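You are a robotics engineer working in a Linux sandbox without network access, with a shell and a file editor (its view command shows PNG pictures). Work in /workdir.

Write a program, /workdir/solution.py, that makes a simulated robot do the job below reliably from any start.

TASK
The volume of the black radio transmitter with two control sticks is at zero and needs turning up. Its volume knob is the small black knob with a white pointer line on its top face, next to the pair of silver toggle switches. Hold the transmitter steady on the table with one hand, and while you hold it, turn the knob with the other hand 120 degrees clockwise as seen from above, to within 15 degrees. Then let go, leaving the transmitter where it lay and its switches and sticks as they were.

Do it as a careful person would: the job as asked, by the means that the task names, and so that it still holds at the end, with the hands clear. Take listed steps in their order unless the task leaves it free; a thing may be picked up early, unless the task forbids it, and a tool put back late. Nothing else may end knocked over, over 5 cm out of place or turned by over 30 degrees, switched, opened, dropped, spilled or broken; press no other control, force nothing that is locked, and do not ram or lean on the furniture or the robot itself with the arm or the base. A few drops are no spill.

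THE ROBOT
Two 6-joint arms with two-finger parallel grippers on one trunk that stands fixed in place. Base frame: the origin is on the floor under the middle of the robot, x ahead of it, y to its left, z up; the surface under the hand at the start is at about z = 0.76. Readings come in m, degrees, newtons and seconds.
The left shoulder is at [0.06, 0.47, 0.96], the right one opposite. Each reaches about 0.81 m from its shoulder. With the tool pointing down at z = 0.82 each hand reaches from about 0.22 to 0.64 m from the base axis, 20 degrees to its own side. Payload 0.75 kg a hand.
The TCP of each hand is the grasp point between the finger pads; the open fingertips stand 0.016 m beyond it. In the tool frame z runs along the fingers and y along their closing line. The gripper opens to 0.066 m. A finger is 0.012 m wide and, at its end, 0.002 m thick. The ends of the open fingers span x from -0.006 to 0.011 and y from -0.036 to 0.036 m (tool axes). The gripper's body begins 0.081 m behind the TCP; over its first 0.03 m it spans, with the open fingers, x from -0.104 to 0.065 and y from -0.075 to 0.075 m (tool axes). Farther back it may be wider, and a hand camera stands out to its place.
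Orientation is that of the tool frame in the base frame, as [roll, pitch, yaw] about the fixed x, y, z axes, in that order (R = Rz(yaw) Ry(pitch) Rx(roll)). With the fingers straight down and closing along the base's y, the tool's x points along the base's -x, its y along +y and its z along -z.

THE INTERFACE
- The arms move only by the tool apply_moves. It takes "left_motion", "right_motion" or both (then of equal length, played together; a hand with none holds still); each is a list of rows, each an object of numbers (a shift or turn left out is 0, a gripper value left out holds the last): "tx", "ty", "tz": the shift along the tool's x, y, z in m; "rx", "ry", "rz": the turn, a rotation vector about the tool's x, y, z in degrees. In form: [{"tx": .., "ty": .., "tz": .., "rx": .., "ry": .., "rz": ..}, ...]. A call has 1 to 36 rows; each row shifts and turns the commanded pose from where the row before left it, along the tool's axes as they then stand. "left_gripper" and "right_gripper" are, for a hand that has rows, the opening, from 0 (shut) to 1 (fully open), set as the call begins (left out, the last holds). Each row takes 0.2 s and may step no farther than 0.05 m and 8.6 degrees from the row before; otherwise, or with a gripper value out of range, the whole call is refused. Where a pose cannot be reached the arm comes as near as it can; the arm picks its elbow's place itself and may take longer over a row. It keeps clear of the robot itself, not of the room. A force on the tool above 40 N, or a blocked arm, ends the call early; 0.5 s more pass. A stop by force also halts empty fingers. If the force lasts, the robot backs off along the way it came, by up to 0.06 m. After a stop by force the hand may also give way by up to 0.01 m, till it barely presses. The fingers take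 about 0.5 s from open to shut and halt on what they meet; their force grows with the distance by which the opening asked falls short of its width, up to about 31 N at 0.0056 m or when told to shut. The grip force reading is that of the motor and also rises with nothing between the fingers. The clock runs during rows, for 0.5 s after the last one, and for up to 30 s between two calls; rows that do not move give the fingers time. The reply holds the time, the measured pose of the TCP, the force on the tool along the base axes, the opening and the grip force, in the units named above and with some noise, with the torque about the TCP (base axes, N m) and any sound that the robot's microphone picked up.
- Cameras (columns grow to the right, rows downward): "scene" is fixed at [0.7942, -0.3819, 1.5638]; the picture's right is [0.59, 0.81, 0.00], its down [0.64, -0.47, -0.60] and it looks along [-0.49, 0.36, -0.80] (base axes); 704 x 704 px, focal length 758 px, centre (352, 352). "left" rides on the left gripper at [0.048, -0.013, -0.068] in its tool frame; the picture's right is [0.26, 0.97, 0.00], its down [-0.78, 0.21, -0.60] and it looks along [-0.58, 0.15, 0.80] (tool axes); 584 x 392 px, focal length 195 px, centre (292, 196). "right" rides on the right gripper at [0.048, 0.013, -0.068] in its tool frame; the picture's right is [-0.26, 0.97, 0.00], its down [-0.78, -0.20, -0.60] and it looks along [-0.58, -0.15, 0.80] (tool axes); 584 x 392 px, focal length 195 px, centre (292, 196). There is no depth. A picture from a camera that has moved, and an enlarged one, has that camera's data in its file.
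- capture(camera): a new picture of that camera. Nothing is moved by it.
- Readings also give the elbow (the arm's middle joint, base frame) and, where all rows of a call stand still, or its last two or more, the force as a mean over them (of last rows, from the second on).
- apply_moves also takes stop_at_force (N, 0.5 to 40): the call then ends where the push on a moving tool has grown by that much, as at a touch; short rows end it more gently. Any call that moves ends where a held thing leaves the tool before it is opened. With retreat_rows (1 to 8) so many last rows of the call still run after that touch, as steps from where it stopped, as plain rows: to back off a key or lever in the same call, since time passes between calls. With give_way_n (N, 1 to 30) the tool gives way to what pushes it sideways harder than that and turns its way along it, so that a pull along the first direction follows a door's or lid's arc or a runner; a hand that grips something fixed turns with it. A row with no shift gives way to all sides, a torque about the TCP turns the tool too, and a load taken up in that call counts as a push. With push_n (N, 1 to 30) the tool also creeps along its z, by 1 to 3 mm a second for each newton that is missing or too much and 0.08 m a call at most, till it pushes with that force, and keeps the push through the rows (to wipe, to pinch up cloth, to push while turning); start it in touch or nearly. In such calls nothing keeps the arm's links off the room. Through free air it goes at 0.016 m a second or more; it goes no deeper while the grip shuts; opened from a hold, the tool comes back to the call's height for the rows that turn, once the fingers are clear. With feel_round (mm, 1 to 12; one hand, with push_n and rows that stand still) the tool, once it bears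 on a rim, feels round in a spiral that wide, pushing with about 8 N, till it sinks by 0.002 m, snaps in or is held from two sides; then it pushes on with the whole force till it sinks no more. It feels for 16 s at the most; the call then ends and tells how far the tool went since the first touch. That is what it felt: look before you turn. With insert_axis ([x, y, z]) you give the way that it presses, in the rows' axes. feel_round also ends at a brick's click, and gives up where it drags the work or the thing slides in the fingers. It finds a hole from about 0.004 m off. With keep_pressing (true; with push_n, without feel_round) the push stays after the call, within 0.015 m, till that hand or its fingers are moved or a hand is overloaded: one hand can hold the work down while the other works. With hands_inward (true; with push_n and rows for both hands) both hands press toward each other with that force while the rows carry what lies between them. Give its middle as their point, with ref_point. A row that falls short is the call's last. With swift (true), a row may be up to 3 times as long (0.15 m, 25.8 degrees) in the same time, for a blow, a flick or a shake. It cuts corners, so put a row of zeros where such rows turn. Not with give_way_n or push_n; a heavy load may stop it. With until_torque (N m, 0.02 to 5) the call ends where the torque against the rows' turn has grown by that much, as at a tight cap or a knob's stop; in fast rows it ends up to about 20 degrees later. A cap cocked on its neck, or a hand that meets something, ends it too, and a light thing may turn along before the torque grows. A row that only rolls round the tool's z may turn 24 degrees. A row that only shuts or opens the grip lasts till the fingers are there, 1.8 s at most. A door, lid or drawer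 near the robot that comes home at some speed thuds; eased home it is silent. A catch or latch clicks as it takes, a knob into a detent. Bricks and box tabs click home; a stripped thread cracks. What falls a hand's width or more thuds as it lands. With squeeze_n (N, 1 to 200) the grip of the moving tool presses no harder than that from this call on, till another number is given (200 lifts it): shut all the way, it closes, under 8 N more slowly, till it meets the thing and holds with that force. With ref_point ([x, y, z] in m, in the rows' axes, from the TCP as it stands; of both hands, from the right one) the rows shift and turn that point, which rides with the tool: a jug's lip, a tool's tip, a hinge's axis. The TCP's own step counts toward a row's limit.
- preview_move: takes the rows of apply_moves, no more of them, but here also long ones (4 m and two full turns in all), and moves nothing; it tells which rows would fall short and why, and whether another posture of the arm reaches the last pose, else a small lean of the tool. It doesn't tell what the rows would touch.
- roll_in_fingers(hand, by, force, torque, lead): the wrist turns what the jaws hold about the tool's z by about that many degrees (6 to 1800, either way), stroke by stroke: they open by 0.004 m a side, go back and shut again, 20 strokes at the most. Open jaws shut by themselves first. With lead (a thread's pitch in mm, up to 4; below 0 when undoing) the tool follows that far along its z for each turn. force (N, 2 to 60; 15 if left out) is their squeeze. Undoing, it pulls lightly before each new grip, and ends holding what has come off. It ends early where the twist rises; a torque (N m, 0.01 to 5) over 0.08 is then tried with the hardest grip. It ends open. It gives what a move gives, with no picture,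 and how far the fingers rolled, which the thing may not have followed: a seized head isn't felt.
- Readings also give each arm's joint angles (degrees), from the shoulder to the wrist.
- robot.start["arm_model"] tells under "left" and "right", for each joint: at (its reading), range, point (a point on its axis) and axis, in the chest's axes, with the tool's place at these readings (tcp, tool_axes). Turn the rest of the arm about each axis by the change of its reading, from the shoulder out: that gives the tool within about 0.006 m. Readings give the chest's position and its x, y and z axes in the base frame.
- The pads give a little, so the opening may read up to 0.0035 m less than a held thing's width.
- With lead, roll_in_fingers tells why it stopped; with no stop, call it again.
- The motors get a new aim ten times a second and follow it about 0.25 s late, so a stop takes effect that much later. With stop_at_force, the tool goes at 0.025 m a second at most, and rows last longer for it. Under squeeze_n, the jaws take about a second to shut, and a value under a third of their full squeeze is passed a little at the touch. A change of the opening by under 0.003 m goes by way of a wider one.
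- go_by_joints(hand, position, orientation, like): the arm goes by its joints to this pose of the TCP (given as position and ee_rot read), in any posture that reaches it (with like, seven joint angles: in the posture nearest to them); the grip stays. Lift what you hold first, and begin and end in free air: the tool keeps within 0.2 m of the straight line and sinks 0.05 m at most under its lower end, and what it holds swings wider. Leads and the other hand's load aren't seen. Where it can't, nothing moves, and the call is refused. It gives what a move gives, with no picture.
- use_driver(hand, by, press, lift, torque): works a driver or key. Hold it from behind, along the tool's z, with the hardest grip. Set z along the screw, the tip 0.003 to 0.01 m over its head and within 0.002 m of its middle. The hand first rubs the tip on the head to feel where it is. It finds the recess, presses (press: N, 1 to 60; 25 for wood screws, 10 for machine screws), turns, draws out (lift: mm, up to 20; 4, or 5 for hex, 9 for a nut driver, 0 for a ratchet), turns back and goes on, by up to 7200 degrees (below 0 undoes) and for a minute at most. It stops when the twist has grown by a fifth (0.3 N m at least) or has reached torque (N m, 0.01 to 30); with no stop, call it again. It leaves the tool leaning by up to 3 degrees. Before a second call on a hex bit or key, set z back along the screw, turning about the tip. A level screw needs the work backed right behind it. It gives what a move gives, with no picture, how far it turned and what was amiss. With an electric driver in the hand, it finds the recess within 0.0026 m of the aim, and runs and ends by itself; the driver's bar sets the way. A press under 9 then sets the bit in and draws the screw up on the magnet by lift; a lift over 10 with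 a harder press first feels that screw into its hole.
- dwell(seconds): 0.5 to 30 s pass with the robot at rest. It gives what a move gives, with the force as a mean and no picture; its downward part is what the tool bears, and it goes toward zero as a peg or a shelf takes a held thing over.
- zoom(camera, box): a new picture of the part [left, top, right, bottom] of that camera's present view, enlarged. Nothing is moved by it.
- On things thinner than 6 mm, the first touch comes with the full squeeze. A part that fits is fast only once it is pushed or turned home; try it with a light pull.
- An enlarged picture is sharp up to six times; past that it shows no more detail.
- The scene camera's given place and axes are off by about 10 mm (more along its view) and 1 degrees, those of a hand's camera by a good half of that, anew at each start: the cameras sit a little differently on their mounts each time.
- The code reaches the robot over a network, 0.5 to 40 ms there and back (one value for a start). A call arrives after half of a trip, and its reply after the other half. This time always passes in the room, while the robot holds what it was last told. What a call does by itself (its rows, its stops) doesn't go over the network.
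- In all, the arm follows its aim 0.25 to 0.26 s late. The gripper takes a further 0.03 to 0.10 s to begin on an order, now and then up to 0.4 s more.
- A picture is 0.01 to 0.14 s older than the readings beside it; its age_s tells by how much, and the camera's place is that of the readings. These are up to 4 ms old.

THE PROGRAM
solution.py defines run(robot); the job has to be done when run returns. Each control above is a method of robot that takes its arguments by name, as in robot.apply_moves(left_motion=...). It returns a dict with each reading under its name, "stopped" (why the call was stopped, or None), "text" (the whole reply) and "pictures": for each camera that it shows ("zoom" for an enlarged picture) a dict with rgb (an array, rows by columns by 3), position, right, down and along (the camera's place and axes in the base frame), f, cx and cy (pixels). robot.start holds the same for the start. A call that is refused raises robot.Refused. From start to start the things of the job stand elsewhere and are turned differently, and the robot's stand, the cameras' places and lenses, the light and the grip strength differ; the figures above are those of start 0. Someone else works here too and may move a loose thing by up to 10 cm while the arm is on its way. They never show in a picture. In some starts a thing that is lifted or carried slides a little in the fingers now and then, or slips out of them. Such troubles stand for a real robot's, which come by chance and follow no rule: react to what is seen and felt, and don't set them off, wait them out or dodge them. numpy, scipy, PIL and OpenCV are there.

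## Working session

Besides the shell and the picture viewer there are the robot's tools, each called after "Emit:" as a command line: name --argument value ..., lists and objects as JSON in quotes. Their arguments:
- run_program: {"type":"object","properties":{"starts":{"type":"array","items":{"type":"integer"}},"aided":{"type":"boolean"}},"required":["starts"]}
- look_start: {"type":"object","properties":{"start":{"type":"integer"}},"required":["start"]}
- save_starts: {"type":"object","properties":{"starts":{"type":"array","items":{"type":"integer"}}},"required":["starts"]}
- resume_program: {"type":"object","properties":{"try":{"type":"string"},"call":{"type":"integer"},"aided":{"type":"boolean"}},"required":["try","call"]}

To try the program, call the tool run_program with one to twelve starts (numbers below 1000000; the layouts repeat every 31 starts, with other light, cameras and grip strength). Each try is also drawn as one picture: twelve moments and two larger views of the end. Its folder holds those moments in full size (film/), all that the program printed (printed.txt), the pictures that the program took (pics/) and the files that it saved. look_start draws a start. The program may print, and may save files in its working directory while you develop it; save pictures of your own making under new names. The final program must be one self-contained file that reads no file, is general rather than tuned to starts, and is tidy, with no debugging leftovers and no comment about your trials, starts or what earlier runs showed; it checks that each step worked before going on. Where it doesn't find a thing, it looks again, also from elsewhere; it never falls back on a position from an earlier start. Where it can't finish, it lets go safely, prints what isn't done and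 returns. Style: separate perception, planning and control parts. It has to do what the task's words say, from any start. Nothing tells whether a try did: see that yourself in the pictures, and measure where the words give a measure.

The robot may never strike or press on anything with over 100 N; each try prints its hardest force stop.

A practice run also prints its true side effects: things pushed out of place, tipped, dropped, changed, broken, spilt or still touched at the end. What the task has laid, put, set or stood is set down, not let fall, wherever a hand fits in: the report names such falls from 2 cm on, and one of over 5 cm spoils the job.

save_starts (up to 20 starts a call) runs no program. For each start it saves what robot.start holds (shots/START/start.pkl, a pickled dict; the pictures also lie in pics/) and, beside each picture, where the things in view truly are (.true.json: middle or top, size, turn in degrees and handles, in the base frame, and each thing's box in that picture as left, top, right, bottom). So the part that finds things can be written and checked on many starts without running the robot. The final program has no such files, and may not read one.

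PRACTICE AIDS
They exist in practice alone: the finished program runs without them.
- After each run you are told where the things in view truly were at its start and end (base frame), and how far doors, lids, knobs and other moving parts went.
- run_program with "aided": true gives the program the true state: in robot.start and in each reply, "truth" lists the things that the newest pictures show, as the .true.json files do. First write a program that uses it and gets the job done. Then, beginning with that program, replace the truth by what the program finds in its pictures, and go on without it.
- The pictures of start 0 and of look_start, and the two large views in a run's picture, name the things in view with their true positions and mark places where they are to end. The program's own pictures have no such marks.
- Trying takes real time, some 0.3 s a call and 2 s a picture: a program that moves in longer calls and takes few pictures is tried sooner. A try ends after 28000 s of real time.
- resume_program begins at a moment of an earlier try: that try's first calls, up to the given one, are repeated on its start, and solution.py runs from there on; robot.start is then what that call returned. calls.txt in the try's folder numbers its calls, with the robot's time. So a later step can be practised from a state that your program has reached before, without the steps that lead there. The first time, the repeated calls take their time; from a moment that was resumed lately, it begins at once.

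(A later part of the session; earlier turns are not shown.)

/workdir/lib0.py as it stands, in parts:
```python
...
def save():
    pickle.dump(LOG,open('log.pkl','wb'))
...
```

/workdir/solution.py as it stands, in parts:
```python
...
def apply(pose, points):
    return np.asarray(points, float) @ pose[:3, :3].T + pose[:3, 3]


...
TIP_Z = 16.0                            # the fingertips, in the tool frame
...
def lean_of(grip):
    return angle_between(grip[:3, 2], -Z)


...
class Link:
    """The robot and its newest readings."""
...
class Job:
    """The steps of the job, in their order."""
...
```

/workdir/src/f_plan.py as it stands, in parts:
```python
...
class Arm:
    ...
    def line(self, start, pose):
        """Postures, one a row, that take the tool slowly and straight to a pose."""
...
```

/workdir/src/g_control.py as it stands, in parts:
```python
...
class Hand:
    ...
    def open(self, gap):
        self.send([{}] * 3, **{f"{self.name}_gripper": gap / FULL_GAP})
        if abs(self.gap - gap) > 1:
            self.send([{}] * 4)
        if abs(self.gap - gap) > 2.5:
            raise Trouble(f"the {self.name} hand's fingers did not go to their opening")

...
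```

```bash
cd /workdir && sed -n 880,1262p solution.py
```

```text
    def aim_anew(self, joints):
        """A move by the robot's own joint control, after which the commanded pose is known."""
        pose = self.arm.pose(joints)
        angles = Rotation.from_matrix(pose[:3, :3]).as_euler("xyz", degrees=True)
        self.link.unsure.add(self.name)
        self.link.act("go_by_joints", hand=self.name, position=(pose[:3, 3] / 1000).tolist(),
                      orientation=angles.tolist(), like=np.insert(joints, ELBOW, 0).tolist())
        if abs(self.joints - joints).max() > 8:
            raise HeldUp(f"the {self.name} arm did not take up its posture")
        self.aim = joints
        self.link.unsure.discard(self.name)

    def bend_elbow(self):
        """Get a stretched arm ready to move.  With the wrist at its stop, the elbow can only bend the right way."""
        joints = self.joints - self.sag
        if joints[ELBOW] < 20:
            joints[WRIST_BEND] = self.arm.high[WRIST_BEND] - 1
            self.aim_anew(joints)
            self.aim_anew(joints + (0, -20, 30, 0, 0, 0))

    def known_aim(self):
        if self.name in self.link.unsure:
            self.aim_anew(self.joints - self.sag)
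        return self.aim

    def aim_through(self, aims):
        poses = [self.arm.pose(joints) for joints in (self.known_aim(), *aims)]
        self.send([row_between(a, b) for a, b in zip(poses, poses[1:])])
        self.aim = aims[-1]

    def follow(self, path, learn):
        """Go through these postures, one a row.  Each joint's aim leads it by its friction until it is there."""
        start = self.joints
        moving = abs(path[-1] - start) > JOINT_GRAIN
        directions = np.sign(np.diff([start, *path], axis=0)) * moving
        leads = directions * self.friction - self.sag
        self.aim_through([start + leads[0], *(path + leads), path[-1] + leads[-1], path[-1] - self.sag])
        miss = np.clip((self.joints - path[-1]) * moving, -JOINT_FRICTION, JOINT_FRICTION)
        if learn:
            self.sag = self.sag + LEARNING * miss
            self.friction = np.maximum(self.friction - LEARNING * directions[-1] * miss, 0.3 * JOINT_FRICTION)

    def pursue(self, path_from_here, learn):
        """Follow a path.  Friction alone can set off the robot's force stop, so it is taken up again once."""
        try:
            self.follow(path_from_here(), learn)
        except HeldUp:
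            self.follow(path_from_here(), learn=False)

    def travel(self, joints):
        """A long move through free air."""
        self.pursue(lambda: self.arm.sweep(self.joints, joints), learn=True)

    def glide(self, pose, learn=True):
        """A short straight move."""
        self.pursue(lambda: self.arm.line(self.joints, pose), learn)

    def settle(self, pose, level, upright):
        """Glide to a pose, to within these distances along the table and above it."""
        for _ in range(5):
            self.glide(pose)
            error = self.pose[:3, 3] - pose[:3, 3]
            if np.hypot(*error[:2]) < level and abs(error[2]) < upright:
                break

    def roll(self, degrees):
        """Turn the hand about its own axis, clockwise as seen from its wrist."""
        _, _, axes = self.arm.chain(self.joints)
        change = np.eye(6)[ROLL] * degrees * np.sign(axes[ROLL] @ self.pose[:3, 2])
        self.aim_through(self.known_aim() + np.outer(np.linspace(0, 1, int(abs(degrees) / 8.4) + 2)[1:], change))

    def open(self, gap):
        self.send([{}] * 3, **{f"{self.name}_gripper": gap / FULL_GAP})
        if abs(self.gap - gap) > 1:
            self.send([{}] * 4)
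        if abs(self.gap - gap) > 2.5:
            raise Trouble(f"the {self.name} hand's fingers did not go to their opening")

    def shut(self, newtons):
        self.send([{}] * 5, **{f"{self.name}_gripper": 0.0}, squeeze_n=newtons)
        for _ in range(4):
            before = self.gap
            self.send([{}])
            if abs(self.gap - before) < 0.3:
                break


class Eye:
    """A hand's camera.  It keeps that hand's site up to date."""

    def __init__(self, hand):
        self.hand, self.link, self.name, self.site = hand, hand.link, hand.name, hand.site
        self.wide = View(self.link.start["pictures"][self.name])
        self.stated_mount = inv(self.wide.pose) @ hand.pose
        self.mount = None               # the tool's true pose before the camera
        self.backdrop = None

    def camera(self):
        return self.site.true_pose(self.hand.pose) @ inv(self.mount)

    def calibrate(self):
        """Find the fingers in the picture.  Pictures add up, so that they stand out of any dark backdrop."""
        spread = finger_edges(FULL_GAP).points[:, None] + grid(*[(-8, 8)] * 3)
        view = self.link.close_view(self.name, self.wide.pixels(self.stated_mount, spread.reshape(-1, 3)))
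        view.shade = self.backdrop = view.shade if self.backdrop is None else np.maximum(view.shade, self.backdrop)
        self.mount = fit_fingers(view, self.stated_mount, self.hand.gap)

    def masked(self, view, others):
        for side in (-1, 1):
            view.hide_hull(self.mount, finger_hull(side, self.hand.gap))
        view.hide_balls(inv(self.camera()), others)
        return view

    def look(self, others, fit, about, leeway):
        """Look for the transmitter near its last place.  Gives the view and its pose before the camera, or None."""
        expected = inv(self.camera()) @ self.site.face
        spread = about[:, None] + grid(*[(-leeway, leeway)] * 2, [0])
        view = self.masked(self.link.close_view(self.name, self.wide.pixels(expected, spread.reshape(-1, 3))), others)
        seen = fit(view, expected, leeway)
        if seen is None:
            return None
        normal = (self.camera() @ seen)[:3, 2]
        self.site.droop = leaning(-normal, angle_between(normal, Z))[:3, :3] @ self.site.droop
        self.site.face = self.camera() @ seen
        return view, seen

    def search(self, others, area):
        """Look for the transmitter anywhere in an area of the table; if need be, as if the hand were tilted."""
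        view, known = self.masked(self.link.view(self.name), others), self.site.droop
        for tilt in [(0, 0), *ring((0, 0), 7, 6)[[0, 3, 1, 4, 2, 5]]]:
            self.site.droop = turn((*tilt, 0))[:3, :3] @ known
            for self.site.face in face_candidates(view, self.camera(), area, TABLE_HEIGHT + FACE_HEIGHT, count=2):
                if self.look(others, fit_tilted_face, FACE_EDGES.points, leeway=12):
                    return True
        self.site.droop = known
        return False


def spot_from_scene(link):
    """Roughly where the scene camera sees the transmitter, or None."""
    view = link.view("scene")
    for candidate in face_candidates(view, view.pose, TABLE_AREA, TABLE_HEIGHT + FACE_HEIGHT, count=3):
        if fit_face(view, inv(view.pose) @ candidate, leeway=9) is not None:
            return candidate[:3, 3]
    return None


# --------------------------------------------------------------------------
# Control: the job
# --------------------------------------------------------------------------

TURN = 120.0
TURN_TOLERANCE = 4.0
ATTEMPTS = 5
KNOB_SQUEEZE, HANDLE_SQUEEZE = 14.0, 18.0       # newtons
PINCH_BEARING, PRESS_BEARING = 5.0, 20.0        # the holding hand aims this far below where it rests


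class Job:
    """The steps of the job, in their order."""

    def __init__(self, robot):
        self.link = Link(robot)
        self.hands = {name: Hand(self.link, name) for name in ("left", "right")}
        self.eyes = {name: Eye(hand) for name, hand in self.hands.items()}
        self.sites = [hand.site for hand in self.hands.values()]
        self.plan = None
        self.lay = None                 # the turning hand's site, as seen from its lookout
        self.failures = []              # the grips that were tried and have not worked
        self.zeros = []                 # the pointer's heading, as read before the first stroke
        self.strokes = 0
        self.turned = 0.0

    def other_arm(self, name):
        other = self.hands["left" if name == "right" else "right"]
        return other.site.body(other.joints, round(other.gap))

    def survey(self):
        """Bring both hands to their lookouts and find the transmitter with each one's camera."""
        for eye in self.eyes.values():
            eye.hand.bend_elbow()
            if eye.mount is None:
                eye.hand.open(FULL_GAP)
                eye.calibrate()
        spot = spot_from_scene(self.link)
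        area = TABLE_AREA if spot is None else [(at - 140, at + 140) for at in spot[:2]]
        target = np.r_[np.mean(area, axis=1), TABLE_HEIGHT + FACE_HEIGHT]
        for hand in sorted(self.hands.values(), key=lambda hand: abs(hand.pose[1, 3] - target[1])):
            self.go_to_lookout(hand, target, 0)
        for name, eye in self.eyes.items():
            for swing in (0, 35, -35, 70):
                if swing:
                    self.go_to_lookout(eye.hand, target, swing)
                if eye.mount is None:
                    eye.calibrate()
                if eye.mount is not None and eye.search(self.other_arm(name), area):
                    break
                area = TABLE_AREA if eye.mount is not None else area
            else:
                raise Trouble(f"the {name} hand's camera does not find the transmitter")
        square_up(self.sites, [hand.pose[:3, 3] for hand in self.hands.values()])

    @staticmethod
    def go_to_lookout(hand, target, swing):
        joints = hand.arm.posture(lookout(hand.arm, target, swing))
        if joints is None:
            raise Trouble(f"the {hand.name} hand cannot reach its lookout")
        hand.aim_anew(joints)

    def make_plan(self):
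        postures = {name: hand.joints for name, hand in self.hands.items()}
        self.plan = plan_job(self.sites, postures, self.failures)
        self.lay = copy(self.hands[self.plan.turner].site)

    def look(self, name, fits, about, leeway):
        for fit in fits:
            sighting = self.eyes[name].look(self.other_arm(name), fit, about, leeway)
            if sighting:
                return sighting
        raise Trouble(f"the {name} hand's camera does not see the transmitter where it was")

    def take_hold(self):
        """Bring the holding hand down on the transmitter, looking on the way whether it still lies there."""
        name, hold = self.plan.holder, self.plan.hold
        hand = self.hands[name]
        whole = np.vstack([FACE_EDGES.points, *(handle[:, :3] for handle in HANDLES)])
        self.failures.append(hold.grip)
        hand.open(max(hold.gap, KNOB_GAP))
        hand.way_back.append(hand.joints)
        hand.travel(self.plan.hold_route[0])
        self.look(name, (fit_face, fit_tilted_face, fit_outline), whole, leeway=27)
        hand.way_back.append(hand.joints)
        for back in (STANDOFF, STANDOFF / 2):
            hand.glide(hand.arm.within_reach(hand.site.reading_at(short_of(hold, back)), bend=30))
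            self.look(name, (fit_outline,), whole, leeway=9)
        if hold.width:
            hand.settle(hand.site.reading_at(hold.grip), level=2, upright=3)
            hand.shut(HANDLE_SQUEEZE)
        else:
            hand.open(0)
            hand.settle(hand.site.reading_at(shift(Z * 9) @ hold.grip), level=2, upright=3)
        self.bear_down()
        self.failures.pop()

    def bear_down(self):
        """Lower the holding hand's aim until it rests firmly on the transmitter."""
        hand, hold = self.hands[self.plan.holder], self.plan.hold
        for depth in (PINCH_BEARING,) if hold.width else (0.6 * PRESS_BEARING, PRESS_BEARING, PRESS_BEARING):
            if self.holder_in_place():
                hand.glide(hand.arm.lowered(hand.joints, depth), learn=False)
            if self.is_held():
                return
        raise Trouble("the holding hand gets no firm hold of the transmitter")

    def holder_in_place(self):
        hand, hold = self.hands[self.plan.holder], self.plan.hold
        astray = hand.pose[:3, 3] - hand.site.reading_at(hold.grip)[:3, 3]
        return abs(hand.gap - hold.width) < 9 and np.hypot(*astray[:2]) < 18 and astray[2] > -12

    def is_held(self):
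        hand = self.hands[self.plan.holder]
        above_aim = hand.pose[2, 3] - hand.arm.pose(hand.aim + hand.sag)[2, 3]
        return self.holder_in_place() and (self.plan.hold.width > 0 or above_aim > 0.65 * PRESS_BEARING)

    def look_at_knob(self):
        """The fingertips' place in the transmitter's frame, or None if the pointer cannot be read."""
        name = self.plan.turner
        view, seen = self.look(name, (fit_face,), KNOB_TOP + grid((-28, 60), (-45, 12), [-8]), leeway=4.5)
        pointer = read_pointer(view, seen)
        if pointer is None:
            return None
        if not self.strokes:
            self.zeros.append(pointer)
        self.turned = np.median(wrap(np.array(self.zeros) - pointer - TURN)) + TURN
        return apply(inv(seen) @ self.eyes[name].mount, Z * TIP_Z)

    def line_up(self, grip, level, upright):
        """Steer the turning hand by its camera until it is within these distances of a pose."""
        hand = self.hands[self.plan.turner]
        for _ in range(6):
            tips = self.look_at_knob()
            error = np.full(3, np.inf) if tips is None else tips - apply(grip, Z * TIP_Z)
            if np.hypot(*error[:2]) < level and abs(error[2]) < upright:
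                return
            hand.settle(hand.site.reading_at(grip), 0.7 * level, 0.7 * upright)
        raise Trouble("the turning hand does not line up with the knob")

    def reach_knob(self):
        hand, stroke = self.hands[self.plan.turner], self.plan.stroke
        self.failures.append(stroke.grip)
        hand.open(KNOB_GAP)
        hand.way_back.append(hand.joints)
        hand.travel(stroke.route[0])
        self.look(hand.name, (fit_face, fit_tilted_face), FACE_EDGES.points, leeway=33)
        hand.way_back.append(hand.joints)
        for back, level, upright in ((HOVER, 3, 5), (10, 1.5, 3.5), (0, 1.3, 2.2)):
            hand.glide(hand.site.reading_at(stroke.grip @ shift(-Z * back)))
            self.line_up(stroke.grip @ shift(-Z * back), level, upright)

    def turn_knob(self):
        """Turn stroke by stroke, then lift the hand off the knob and read the pointer once more."""
        hand, stroke = self.hands[self.plan.turner], self.plan.stroke
        for _ in range(10):
            left_over = TURN - self.turned
            if abs(left_over) < TURN_TOLERANCE:
                break
            roll = np.clip(left_over / np.ceil(abs(left_over) / STROKE_SPAN - 0.1), -STROKE_SPAN, STROKE_SPAN)
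            first = stroke.grip @ turn(-Z * roll / 2)
            hand.roll(rotvec_of(inv(hand.pose) @ hand.site.reading_at(first))[2])
            self.line_up(first, level=1.4, upright=2.5 - 3 * abs(first[2, 1]))
            if not self.is_held():
                self.bear_down()
            self.strokes += 1
            hand.shut(KNOB_SQUEEZE)
            if not 5 < hand.gap < 13:
                raise Trouble("the knob is not between the fingers")
            hand.roll(roll)
            self.turned += roll
            hand.open(KNOB_GAP)
            self.look_at_knob()
        hand.glide(hand.pose @ shift(-Z * HOVER), learn=False)
        if self.look_at_knob() is None:
            raise Trouble("the knob's pointer cannot be read")
        if abs(TURN - self.turned) > 2 * TURN_TOLERANCE:
            raise Trouble("the knob does not follow the fingers")

    def withdraw(self, name, gap, step):
        """Ease a hand off, open it, draw it back by a step in its own frame and take it out the way it came."""
        hand = self.hands[name]
        if len(hand.way_back) > 1:
            hand.glide(hand.pose, learn=False)
            hand.open(gap)
            with suppress(Trouble):
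                hand.glide(hand.pose @ step, learn=False)
        while hand.way_back:
            hand.travel(hand.way_back.pop())

    def let_go(self):
        if self.plan:
            hold = self.plan.hold
            self.withdraw(self.plan.turner, KNOB_GAP, shift(-Z * HOVER))
            self.withdraw(self.plan.holder, hold.gap, inv(hold.grip) @ short_of(hold, 50))

    def confirm_place(self):
        """Back at its lookout, the turning hand's camera must find the transmitter where it lay."""
        site = self.hands[self.plan.turner].site
        site.face, site.droop = self.lay.face, self.lay.droop
        self.look(site.name, (fit_face, fit_tilted_face), FACE_EDGES.points, leeway=15)

    def attempt(self):
        """Let go of whatever is still held, and go through the job from its beginning up to the last stroke."""
        self.let_go()
        self.survey()
        self.make_plan()
        self.take_hold()
        self.reach_knob()
        self.turn_knob()


def succeeds(step):
    """Whether a step comes off in one of its attempts."""
    for _ in range(ATTEMPTS):
        try:
            step()
            return True
        except (Trouble, ValueError, cv2.error) as trouble:     # the latter two: a fit or a plan has degenerated
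            print(f"Breaking off: {trouble}.")
    return False


def run(robot):
    job = Job(robot)
    undone = []
    if not succeeds(job.attempt):
        undone.append(f"the knob is turned about {job.turned:.0f} of {TURN:.0f} degrees")
    if not succeeds(job.let_go):
        undone.append("the hands are not clear of the transmitter")
    if not undone and not succeeds(job.confirm_place):
        undone.append("the knob is turned, but the transmitter is not seen where it lay")
    if undone:
        print(f"Not done: {'; '.join(undone)}.")
    else:
        print(f"Done: the knob is turned {job.turned:.0f} degrees clockwise and the hands are clear.")
```

```bash
cd /workdir && python - <<'E'
from PIL import Image, ImageDraw
import glob, numpy as np
fs=sorted(glob.glob('runs/041_start5018/film/*.png'))
tiles=[]
for f in fs:
    i=Image.open(f).convert('RGB')
    t=i.crop((150,250,300,400)).resize((400,400),Image.LANCZOS)
    a=np.asarray(t)/255.
    t=Image.fromarray((a**0.6*255).astype('uint8'))
    d=ImageDraw.Draw(t); d.text((4,4),f.split('/')[-1],fill=(255,0,0))
    d.line((42,0,42,400),fill=(0,255,0)); d.line((0,150,400,150),fill=(0,255,0))
    tiles.append(t)
M=Image.new('RGB',(1600,1200))
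for k,t in enumerate(tiles): M.paste(t,(400*(k%4),400*(k//4)))
M.save('m5018.png')
E
```

```text
(no output)
```

View /workdir/m5018.png

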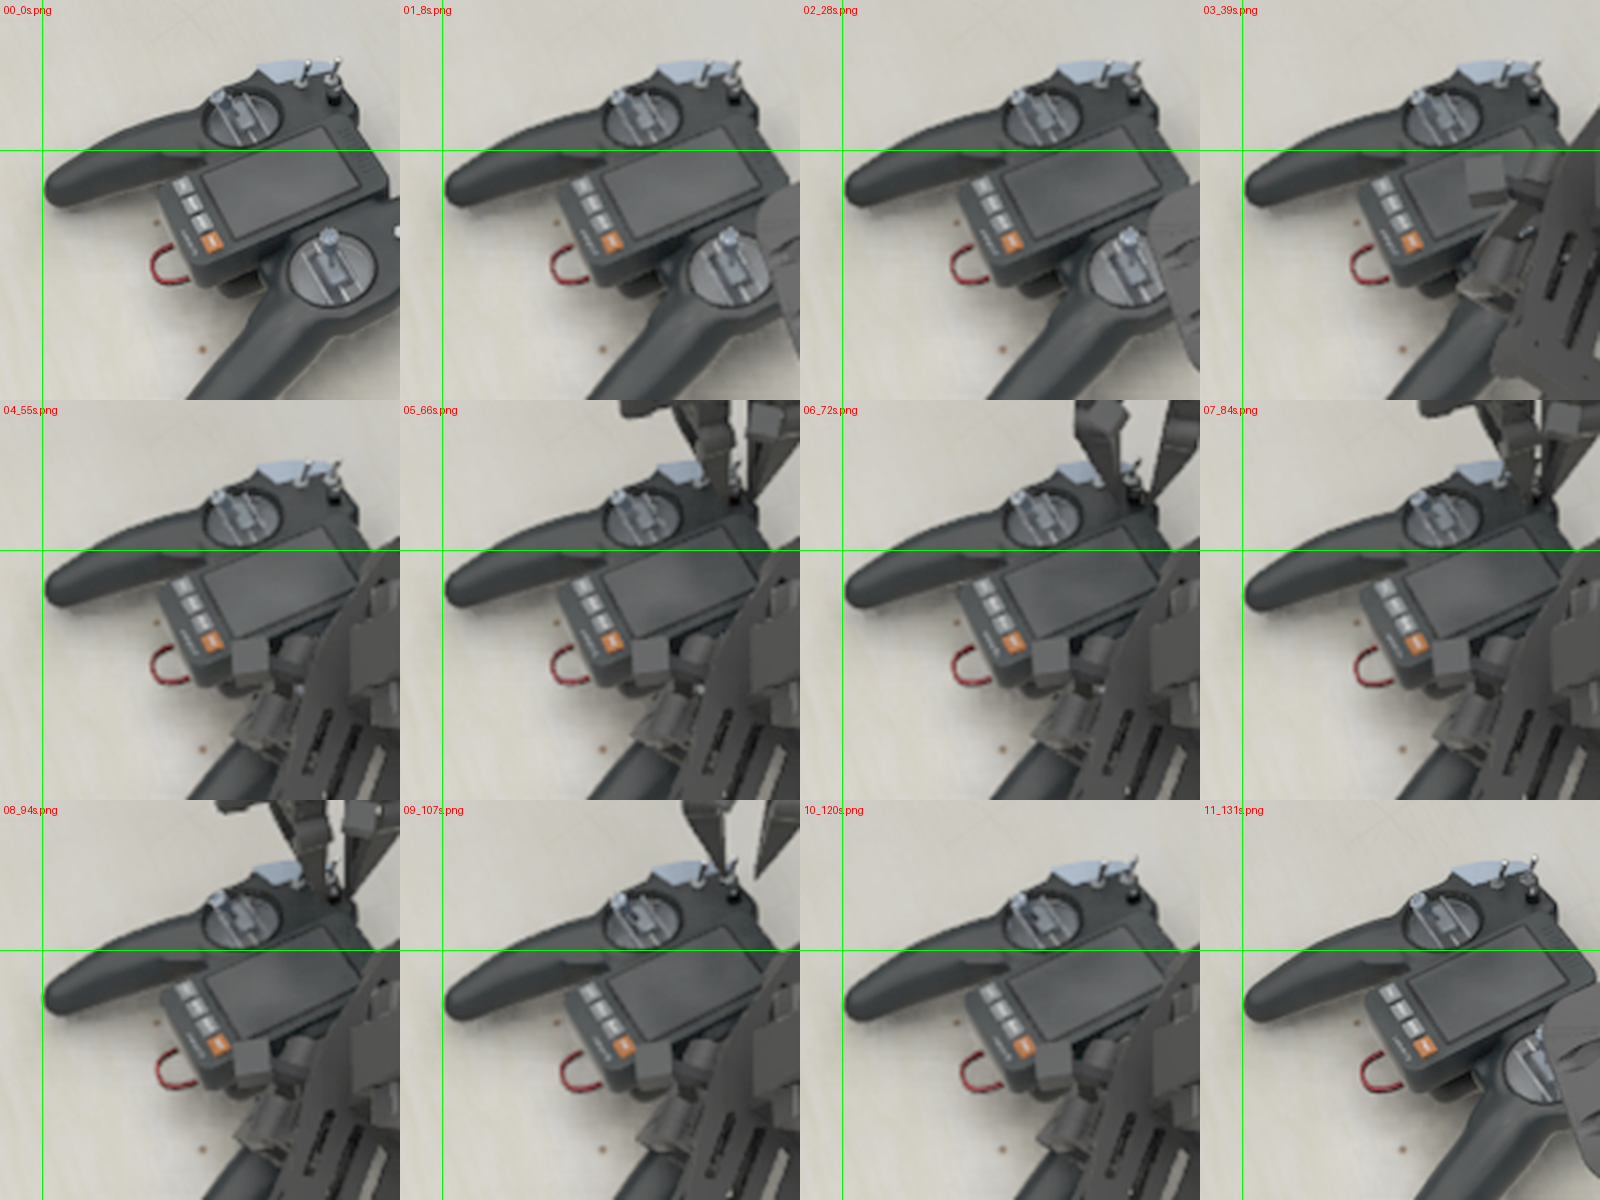

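```bash
cd /workdir && cat src/z_debug.py | head -120; cat dbg.sh; grep -n "def lowered" -A22 solution.py; sed -n 790,880p solution.py
```

```text
_N = [0]
def DBG(*args, view=None, pose=None, edges=None, fit=None, image=None):
    np.set_printoptions(precision=2, suppress=True, linewidth=250)
    _N[0] += 1
    if view is not None:
        im = (255 * (view.rgb / 255.) ** .6).astype(np.uint8)
        im[view.usable == 0] //= np.array([1, 2, 2], np.uint8)
        im = cv2.resize(im, None, fx=2, fy=2)
        for p, m, v in zip(view.pixels(pose, edges.points), fit.matched, fit.visible):
            if v: cv2.circle(im, tuple(np.int32(np.round(2 * p + .5))), 2, (0, 255, 0) if m else (255, 0, 0), -1)
        cv2.imwrite(f"d{_N[0]:03d}_{args[0]}.jpg", im[..., ::-1])
    if image is not None:
        cv2.imwrite(f"d{_N[0]:03d}_{args[0]}.jpg", cv2.normalize(image, None, 0, 255, cv2.NORM_MINMAX)[::-1].astype(np.uint8))
    with open("debug.txt", "a") as f:
        print(_N[0], *args, file=f)
#!/bin/bash
# dbg.sh rundir [full]
f=$(ls -d /workdir/runs/$1 /workdir/runs/$1_* 2>/dev/null | head -1)/debug.txt
if [ "$2" = full ]; then sed 's/  */ /g; s/\[ /[/g; s/ \]/]/g' $f | cut -c1-220
else sed 's/  */ /g; s/\[ /[/g; s/ \]/]/g; s/moved.*err/err/; s/ F \[.*\] t/ t/; s/droop.*tool/tool/' $f | grep -v -e ' pointer' -e ' shut' | cut -c1-200; fi
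549:    def lowered(self, joints, depth):
550-        """The tool's pose when the shoulder alone lowers it: aimed there, a hand presses without shoving."""
551-        tool, points, axes = self.chain(joints)
552-        rise = np.radians(np.cross(axes[SHOULDER], tool[:3, 3] - points[SHOULDER]))[2]
553-        return turn(axes[SHOULDER] * -depth / rise, points[SHOULDER]) @ tool
554-
555-    def sweep(self, start, end):
556-        """Postures, one a row, that turn all joints evenly."""
557-        poses = [self.pose(joints) for joints in np.linspace(start, end, 11)]
558-        steps = [inv(a) @ b for a, b in zip(poses, poses[1:])]
559-        rows = 10 * max(max(np.linalg.norm(step[:3, 3]) / 25, np.linalg.norm(rotvec_of(step)) / 6) for step in steps)
560-        return np.linspace(start, end, int(rows) + 2)[1:]
561-
562-    def line(self, start, pose):
563-        """Postures, one a row, that take the tool slowly and straight to a pose."""
564-        origin, path = self.pose(start), [start]
565-        step = inv(origin) @ pose
566-        rows = 1 + int(max(np.linalg.norm(step[:3, 3]) / 8, np.linalg.norm(rotvec_of(step)) / 5))
567-        for part in np.linspace(0, 1, rows + 1)[1:]:
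568-            path.append(self.solve(origin @ shift(part * step[:3, 3]) @ turn(part * rotvec_of(step)), path[-1]))
569-            if path[-1] is None:
570-                raise Trouble(f"the {self.name} hand cannot reach far enough")
571-        return np.array(path[1:])
    return plans[-1]


# --------------------------------------------------------------------------
# Control: the hands and their cameras
# --------------------------------------------------------------------------

JOINT_SAG = np.array([0.0, 1.5, 0.45, 0.0, 0.0, 0.0])           # a joint rests this far past its aim,
JOINT_FRICTION = np.array([0.1, 1.2, 0.35, 0.12, 0.2, 0.25])    # give or take this much
JOINT_GRAIN = np.array([0.04, 0.05, 0.08, 0.15, 0.15, 0.4])     # less than this is not worth a move
LEARNING = 0.2                          # the share of a joint's miss by which sag and friction are revised
MOST_ROWS = 36                          # in one call
TABLE_AREA = ((200, 750), (-350, 400))  # the limits in x and y of what both hands can reach


class HeldUp(Trouble):
    """A move ended early."""


def row_between(start, end):
    step = inv(start) @ end
    return dict(zip(("tx", "ty", "tz", "rx", "ry", "rz"), map(float, np.r_[step[:3, 3] / 1000, rotvec_of(step)])))


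class Link:
    """The robot and its newest readings."""

    def __init__(self, robot):
        self.robot, self.start, self.readings = robot, robot.start, robot.start
        self.unsure = {"left", "right"}         # the hands whose commanded pose is not known

    def call(self, control, **arguments):
        try:
            return getattr(self.robot, control)(**arguments)
        except self.robot.Refused as refusal:
            raise Trouble(f"the robot refused {control} ({refusal})") from None

    def act(self, control, **arguments):
        self.readings = self.call(control, **arguments)
        if self.readings["stopped"] or "out of reach" in self.readings["text"]:
            self.unsure = {"left", "right"}
            raise HeldUp(f"a move was held up ({self.readings['stopped'] or 'out of reach'})")

    def view(self, camera):
        return View(self.call("capture", camera=camera)["pictures"][camera])

    def close_view(self, camera, pixels):
        """The part of a camera's picture round these pixels, enlarged."""
        size = View(self.start["pictures"][camera]).size
        low, high = (np.clip(end, 0, size) for end in (pixels.min(axis=0), pixels.max(axis=0)))
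        half = size / 2 * np.clip(((high - low) / size).max(), 1 / 6, 0.98)
        centre = np.clip((low + high) / 2, half + 1, size - half - 1)
        box = [round(float(edge)) for edge in np.r_[centre - half, centre + half]]
        return View(self.call("zoom", camera=camera, box=box)["pictures"]["zoom"])


class Hand:
    """Moves one arm and its fingers, making up for the sag and the friction in its joints."""

    def __init__(self, link, name):
        self.link, self.name, self.arm = link, name, Arm(link.start, name)
        self.site = Site(self.arm)
        self.aim = None
        self.sag, self.friction = JOINT_SAG, JOINT_FRICTION
        self.way_back = []

    def reading(self, key):
        return self.link.readings[f"{self.name}_{key}"]

    @property
    def joints(self):
        """The joint angles, with their rounding undone by the tool's position."""
        rounded = np.array(self.reading("joint angles"))[REAL_JOINTS]
        tool, points, axes = self.arm.chain(rounded)
        slopes = np.radians(np.cross(axes, tool[:3, 3] - points))
        error = 1000 * np.array(self.reading("position")) - tool[:3, 3]
        return rounded + slopes @ np.linalg.solve(slopes.T @ slopes + 10 * np.eye(3), error)

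    @property
    def pose(self):
        return self.arm.pose(self.joints)

    @property
    def gap(self):
        return 1000 * self.reading("finger_gap")

    def send(self, rows, **options):
        for at in range(0, len(rows), MOST_ROWS):
            self.link.act("apply_moves", **{f"{self.name}_motion": rows[at:at + MOST_ROWS]}, **options)

    def aim_anew(self, joints):
```

```bash
cd /workdir && sed -n 470,790p solution.py
```

```text
POINTING_DOWN = frame(np.diag([1.0, -1.0, -1.0]))

KNOB_GAP = 15.5                         # the fingers' opening on their way round the knob
STROKE_SPAN = 32.0
CAMERA_SIDES = (-17, 0), (163, 6)       # the turning hand's heading and its cost: from the second side it sees less
HOVER = 22.0                            # how far above its grip the turning hand lines up
STANDOFF = 70.0                         # the same for the holding hand


class Arm:
    """The kinematics of one arm, as its motors read."""

    def __init__(self, start, name):
        model = start["arm_model"][name]
        chest = frame(np.transpose(start["chest axes"]), 1000 * np.array(start["chest position"]))
        self.name = name
        self.home = np.array(model["at"])[REAL_JOINTS]
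        self.low, self.high = np.array(model["range"])[REAL_JOINTS].T
        self.points = apply(chest, 1000 * np.array(model["point"])[REAL_JOINTS])
        self.axes = unit(np.array(model["axis"])[REAL_JOINTS] @ chest[:3, :3].T)
        rotation = Rotation.from_matrix(np.transpose(model["tool_axes"])).as_matrix()
        self.tool = chest @ frame(rotation, 1000 * np.array(model["tcp"]))
        self.shoulder = self.points[SHOULDER]
        self.wrist_in_tool = apply(inv(self.tool), self.points[4])
        self.bends = np.arange(120.0, 15.0, -5.0)
        bent = [np.where(np.arange(6) == ELBOW, bend, self.home) for bend in self.bends]
        self.spans = np.array([np.linalg.norm(self.chain(joints)[1][4] - self.shoulder) for joints in bent])

    def chain(self, joints):
        """The tool's pose, and each joint's point and axis."""
        motion, points, axes = np.eye(4), [], []
        for point, axis, angle in zip(self.points, self.axes, joints - self.home):
            points.append(apply(motion, point))
            axes.append(motion[:3, :3] @ axis)
            motion = motion @ turn(axis * angle, point)
        return motion @ self.tool, np.array(points), np.array(axes)

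    def pose(self, joints):
        return self.chain(joints)[0]

    def bend(self, pose):
        """Roughly how far the elbow is bent with the tool in this pose."""
        return np.interp(np.linalg.norm(apply(pose, self.wrist_in_tool) - self.shoulder), self.spans, self.bends)

    def strain(self, pose):
        """What it costs to work in this pose."""
        bend = self.bend(pose)
        return max(EASY_BEND - bend, 0) ** 2 / 20 + max(FAIR_BEND - bend, 0) ** 2 if bend >= LEAST_BEND else np.inf

    def solve(self, pose, seed=None):
        """The joints for a pose, nearest to `seed`, or None.  The roll is not held to its range."""
        joints = np.array(self.home if seed is None else seed, float)
        for _ in range(40):
            tool, points, axes = self.chain(joints)
            error = np.r_[np.degrees(pose[:3, 3] - tool[:3, 3]), 200 * rotvec_of(pose @ inv(tool))]
            if abs(error).max() < 0.5:
                inside = (joints >= self.low) & (joints <= self.high)
                return joints if inside[:ROLL].all() else None
            slopes = np.vstack([np.cross(axes, tool[:3, 3] - points).T, 200 * axes.T])
            step = np.linalg.solve(slopes.T @ slopes + np.eye(6), slopes.T @ error)
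            joints += step / max(1.0, abs(step).max() / 25)
            joints[ELBOW] = max(joints[ELBOW], 14.0)
        return None

    def posture(self, pose):
        """The joints for a pose, with room to spare at every joint's ends, or None."""
        joints = self.solve(pose) if self.bend(pose) >= LEAST_BEND - 3 else None
        if joints is None:
            return None
        joints[ROLL] = wrap(joints[ROLL])
        roomy = (joints > self.low + 6) & (joints < self.high - 6)
        return joints if roomy.all() and joints[WRIST_BEND] > 22 else None

    def within_reach(self, pose, bend=45.0):
        """The pose, moved level toward the shoulder if the elbow would be straighter than `bend`."""
        offset = apply(pose, self.wrist_in_tool) - self.shoulder
        excess = np.hypot(*offset[:2]) - np.sqrt(self.spans[self.bends <= bend][0] ** 2 - offset[2] ** 2)
        return shift(-max(excess, 0) * unit(offset * (1, 1, 0))) @ pose

    def lowered(self, joints, depth):
        """The tool's pose when the shoulder alone lowers it: aimed there, a hand presses without shoving."""
        tool, points, axes = self.chain(joints)
        rise = np.radians(np.cross(axes[SHOULDER], tool[:3, 3] - points[SHOULDER]))[2]
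        return turn(axes[SHOULDER] * -depth / rise, points[SHOULDER]) @ tool

    def sweep(self, start, end):
        """Postures, one a row, that turn all joints evenly."""
        poses = [self.pose(joints) for joints in np.linspace(start, end, 11)]
        steps = [inv(a) @ b for a, b in zip(poses, poses[1:])]
        rows = 10 * max(max(np.linalg.norm(step[:3, 3]) / 25, np.linalg.norm(rotvec_of(step)) / 6) for step in steps)
        return np.linspace(start, end, int(rows) + 2)[1:]

    def line(self, start, pose):
        """Postures, one a row, that take the tool slowly and straight to a pose."""
        origin, path = self.pose(start), [start]
        step = inv(origin) @ pose
        rows = 1 + int(max(np.linalg.norm(step[:3, 3]) / 8, np.linalg.norm(rotvec_of(step)) / 5))
        for part in np.linspace(0, 1, rows + 1)[1:]:
            path.append(self.solve(origin @ shift(part * step[:3, 3]) @ turn(part * rotvec_of(step)), path[-1]))
            if path[-1] is None:
                raise Trouble(f"the {self.name} hand cannot reach far enough")
        return np.array(path[1:])


class Site:
    """An arm and the transmitter, whose place is kept in the terms of that arm's readings."""

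    def __init__(self, arm):
        self.arm, self.name = arm, arm.name
        self.face = np.eye(4)
        self.droop = np.eye(3)          # the turn from the tool as it reads to the tool as it is

    def shoulder(self):
        return apply(inv(self.face), self.arm.shoulder)

    def true_pose(self, reading):
        return frame(self.droop @ reading[:3, :3], reading[:3, 3])

    def reading_at(self, grip):
        """What the motors read when the tool has this pose in the transmitter's frame."""
        tool = self.face @ grip
        return frame(self.droop.T @ tool[:3, :3], tool[:3, 3])

    def body(self, joints, gap):
        tool, points, _ = self.arm.chain(joints)
        links = [np.linspace(points[a], points[b], 7) for a, b in ((1, 2), (2, 4))]
        return np.vstack([placed_balls(self.true_pose(tool), hand_balls(gap)), balls(links, 36)])

    def swept(self, route, gap):
        """The arm's body all along a route of postures, in the transmitter's frame."""
        between = [joints for a, b in zip(route, route[1:]) for joints in np.linspace(a, b, 5)[1:]]
        return placed_balls(inv(self.face), np.vstack([self.body(joints, gap) for joints in (route[0], *between)]))


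def square_up(sites, tools):
    """Correct the headings of both sites by the line between the two tools, whose places read far more truly."""
    seen = [apply(inv(site.face), tool) for site, tool in zip(sites, tools)]
    true = heading(tools[0] - tools[1]) - heading(seen[0] - seen[1])
    for site, tool in zip(sites, tools):
        change = turn(Z * wrap(true - heading(site.face[:3, 0])), about=tool)
        site.face, site.droop = change @ site.face, change[:3, :3] @ site.droop


def leaning(toward, degrees):
    """The turn that tips an upright hand's wrist toward a direction."""
    return turn(unit(np.cross(Z, toward)) * degrees)


def lean_of(grip):
    return angle_between(grip[:3, 2], -Z)


def misses_plinth(solid):
    return ((solid[:, 0] - solid[:, 3] > PLINTH_FRONT) | (solid[:, 2] - solid[:, 3] > PLINTH_TOP)).all()


def lookout(arm, target, swing=0.0):
    """A high pose on the arm's own side from which its camera sees the target."""
    side = np.sign(arm.shoulder[1])
    place = np.clip(target[0] - 50, 300, 520), target[1] + 240 * side, target[2] + 220
    return arm.within_reach(shift(place) @ leaning(side * Y, 25) @ turn(Z * (180 + swing)) @ POINTING_DOWN)


def way_down(arm, pose, height):
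    """The postures on the way to a pose: `height` above it, and in it; or None."""
    low = arm.posture(pose)
    high = None if low is None else arm.solve(arm.within_reach(shift(Z * height) @ pose), low)
    return None if high is None or abs(high[ROLL]) > arm.high[ROLL] - 2 else [high, low]


def distrust(grip, failures):
    """The cost of a grip for being like those that have failed."""
    probe = (50, 0, -150)
    return 20 * sum(np.linalg.norm(apply(grip, probe) - apply(failed, probe)) < 50 for failed in failures)


def knob_grip(lean, tool_heading):
    """The tool's pose on the knob, in the transmitter's frame."""
    tip_height = 2.8 + 2 * np.hypot(*lean[:2, 2])
    return (shift((*KNOB_TOP[:2], tip_height)) @ lean @ turn(Z * tool_heading)
            @ POINTING_DOWN @ shift((-1.5, 0, -TIP_Z)))


# The turning hand rolls within STROKE_SPAN about its `grip`.
Stroke = namedtuple("Stroke", "grip route cost")


def stroke_route(site, grip):
    """The postures on the way to the knob and at both ends of a stroke, or None."""
    route = way_down(site.arm, site.reading_at(grip @ shift(-Z * HOVER)), 80)
    ends = [site.arm.posture(site.reading_at(grip @ turn(Z * end * STROKE_SPAN / 2))) for end in (-1, 1)]
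    fits = route and all(joints is not None and abs(joints[ROLL] - route[0][ROLL]) < 90 for joints in ends)
    return route + ends if fits else None


def knob_leans(site):
    """Leans of the hand that bring the knob within the arm's reach, each with its cost, the cheapest first."""
    toward = site.shoulder() - KNOB_TOP
    leans = [(np.eye(4), 0.0)] + [(leaning(apply(turn(Z * swerve), toward), degrees), degrees ** 2 / 25)
                                  for degrees in range(4, 41, 4) for swerve in (0, -25, 25, -50, 50)]
    costed = [(lean, cost + site.arm.strain(site.reading_at(knob_grip(lean, heading(toward))))) for lean, cost in leans]
    return sorted(costed, key=lambda entry: entry[1])


def stroke_options(site, leans, headings):
    """Ever better strokes with one of these leans and about one of these headings that keep off the switches."""
    fingers, limit = fingertip_balls(KNOB_GAP), np.inf
    for lean, lean_cost in leans:
        if lean_cost >= limit:
            break
        grips = [knob_grip(lean, tool_heading) for tool_heading in headings]
        rooms = np.array([clearance(placed_balls(grip, fingers), BY_THE_KNOB_BALLS) for grip in grips])
        askew = np.degrees([grip[2, 1] for grip in grips])
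        costs = np.where(rooms > 2, lean_cost + askew ** 2 / 8 + 8 * np.maximum(4.5 - rooms, 0), np.inf)
        span = round(STROKE_SPAN / (headings[1] - headings[0])) + 1
        costs = ndimage.maximum_filter1d(costs, span, mode="constant", cval=np.inf)
        for at in np.argsort(costs):
            route = stroke_route(site, grips[at]) if costs[at] < limit else None
            if route:
                limit = costs[at]
                yield Stroke(grips[at], route, limit)


def best_strokes(site, other, failures):
    """The best stroke for the camera on either side of the knob, and the best that leans away from the other arm."""
    leans, away = knob_leans(site), unit((KNOB_TOP - other.shoulder()) * (1, 1, 0))
    shy_leans = [(lean, cost) for lean, cost in leans if lean[:3, 2] @ away > 0.1]
    for (middle, surcharge), choice in product(CAMERA_SIDES, (leans, shy_leans)):
        for grip, route, cost in list(stroke_options(site, choice, middle + np.arange(-56, 41, 4)))[-1:]:
            yield Stroke(grip, route, cost + surcharge + distrust(grip, failures))


# The holding hand comes in `gap` wide and ends with `width` between its fingers.
Hold = namedtuple("Hold", "grip gap width cost")


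def pinches():
    """Grips across either handle."""
    for handle, at, pitch, bank, flip in product(HANDLES, (2, 3, 4), range(-60, 61, 10), range(-30, 31, 10), (0, 180)):
        along, width = handle[at - 1, :3] - handle[at + 1, :3], 2 * handle[at, 3]
        grip = (shift(handle[at, :3]) @ turn(Z * heading(along)) @ turn(X * bank) @ turn(Y * pitch)
                @ turn(Z * flip) @ POINTING_DOWN @ shift((-3, 0, 6 - TIP_Z)))
        yield Hold(grip, width + 18, width, lean_of(grip) / 5 + abs(bank) / 5)


def presses(shoulder):
    """Shut fingertips set on a bare spot of the shell."""
    corners = np.vstack([finger_corners(side, 0, 0) for side in (-1, 1)])
    for spot, lean, swerve, roll in product(BARE_SPOTS, range(15, 76, 5), (0, -15, 15, -30, 30), range(0, 360, 15)):
        toward = apply(turn(Z * swerve), shoulder - spot)
        grip = shift(spot) @ leaning(toward, lean) @ turn(Z * roll) @ POINTING_DOWN @ shift((-3.5, 0, -TIP_Z))
        tips = apply(grip, corners)
        camera_below = max(0.0, -grip[2, 0])
        if camera_below < 0.45:
            yield Hold(shift(spot - tips[tips[:, 2].argmin()]) @ grip, 0.0, 0.0, 30 + lean / 3 + 15 * camera_below)


def holds_in_reach(site, failures):
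    """The holds that an arm can reach, the cheapest first."""
    holds = []
    for hold in (*pinches(), *presses(site.shoulder())):
        strain = site.arm.strain(site.reading_at(hold.grip))
        if strain < np.inf:
            holds.append(hold._replace(cost=hold.cost + strain / 3 + distrust(hold.grip, failures)))
    return sorted(holds, key=lambda hold: hold.cost)


def room_round(hand, hold):
    """How far the holding hand keeps off the table, the shell and the controls."""
    off_table = (hand[:, 2] - hand[:, 3]).min() + FACE_HEIGHT
    behind_tips = hand_balls(hold.gap)[:, 2] < TIP_Z - 30
    off_shell = clearance(hand if hold.width else hand[behind_tips], SHELL_BALLS)
    return min(off_table + 2, off_shell + 3, clearance(hand, CONTROL_BALLS) - 3)


def short_of(hold, distance):
    """The holding hand's pose on its way in: a grip comes along the fingers, a press more from above."""
    back = -hold.grip[:3, 2]
    return shift(distance * (back if hold.width else unit(back + Z))) @ hold.grip


def hold_route(site, hold):
    """The postures on the way into a hold, or None."""
    last = site.arm.posture(site.reading_at(hold.grip))
    route = None if last is None else way_down(site.arm, site.reading_at(short_of(hold, STANDOFF)), 80)
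    return route + [last] if route and abs(route[1] - last).max() < 40 else None


Plan = namedtuple("Plan", "turner holder stroke hold hold_route cost")


def plans_with(stroke, holds, turner, holder, postures, limit):
    """Ever better plans that use this stroke and one of these holds, and cost less than `limit`."""
    waiting = turner.swept([postures[turner.name]], FULL_GAP)
    turning = turner.swept([postures[turner.name], *stroke.route], KNOB_GAP)
    for hold in holds:
        cost = stroke.cost + hold.cost
        if cost >= limit:
            break
        hand = placed_balls(hold.grip, hand_balls(hold.gap))
        room, apart = room_round(hand, hold), clearance(turning, hand)
        cost += 2 * max(0, 11 - room) + max(0, 50 - apart) / 2 + 2 * max(0, 24 - apart)
        if room < 5 or apart < 15 or cost >= limit or not misses_plinth(placed_balls(holder.face, hand)):
            continue
        route = hold_route(holder, hold)
        if (route and clearance(turning, holder.swept(route[-1:], hold.gap)) > 15
                and clearance(waiting, holder.swept([postures[holder.name], *route], hold.gap)) > 25):
            limit = cost
            yield Plan(turner.name, holder.name, stroke, hold, route, cost)


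def plan_job(sites, postures, failures):
    """Which hand turns and which holds, and how, starting from these postures and shunning these failed grips."""
    choices = [(stroke, *pair) for pair in (sites, sites[::-1]) for stroke in best_strokes(*pair, failures)]
    holds = {site: holds_in_reach(site, failures) for site in sites}
    plans = []
    for stroke, turner, holder in sorted(choices, key=lambda choice: choice[0].cost):
        plans += plans_with(stroke, holds[holder], turner, holder, postures, plans[-1].cost if plans else np.inf)
    if not plans:
        raise Trouble("the hands cannot reach both the knob and a place to hold the transmitter")
    return plans[-1]
```

```bash
cd /workdir && cp final_v1.py solution.py && cat >> solution.py <<'E'


_act = Link.act
def _logged(self, control, **arguments):
    import inspect
    try:
        _act(self, control, **arguments)
    finally:
        r = self.readings
        who = [f.function for f in inspect.stack()[1:7] if f.function not in ("send", "aim_through", "follow", "pursue")][:2]
        with open("log.txt", "a") as f:
            print(f"{r['time']:6.1f}", *who, "|", *(f"{n[0]} {np.round(1000*np.array(r[n+'_position']),1).tolist()} {r[n+'_joint angles']} F{r[n+'_force']} g{1000*r[n+'_finger_gap']:.0f} |" for n in ("left", "right")), file=f)
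Link.act = _logged
_plan = Job.make_plan
def _mp(self):
    _plan(self)
    with open("log.txt", "a") as f:
        print("PLAN", self.plan.turner, self.plan.holder, "width", self.plan.hold.width, "tip", apply(self.plan.hold.grip, Z * TIP_Z).round(0), "lean", lean_of(self.plan.hold.grip), "stroke lean", lean_of(self.plan.stroke.grip), file=f)
Job.make_plan = _mp
E
```

```text
(no output)
```

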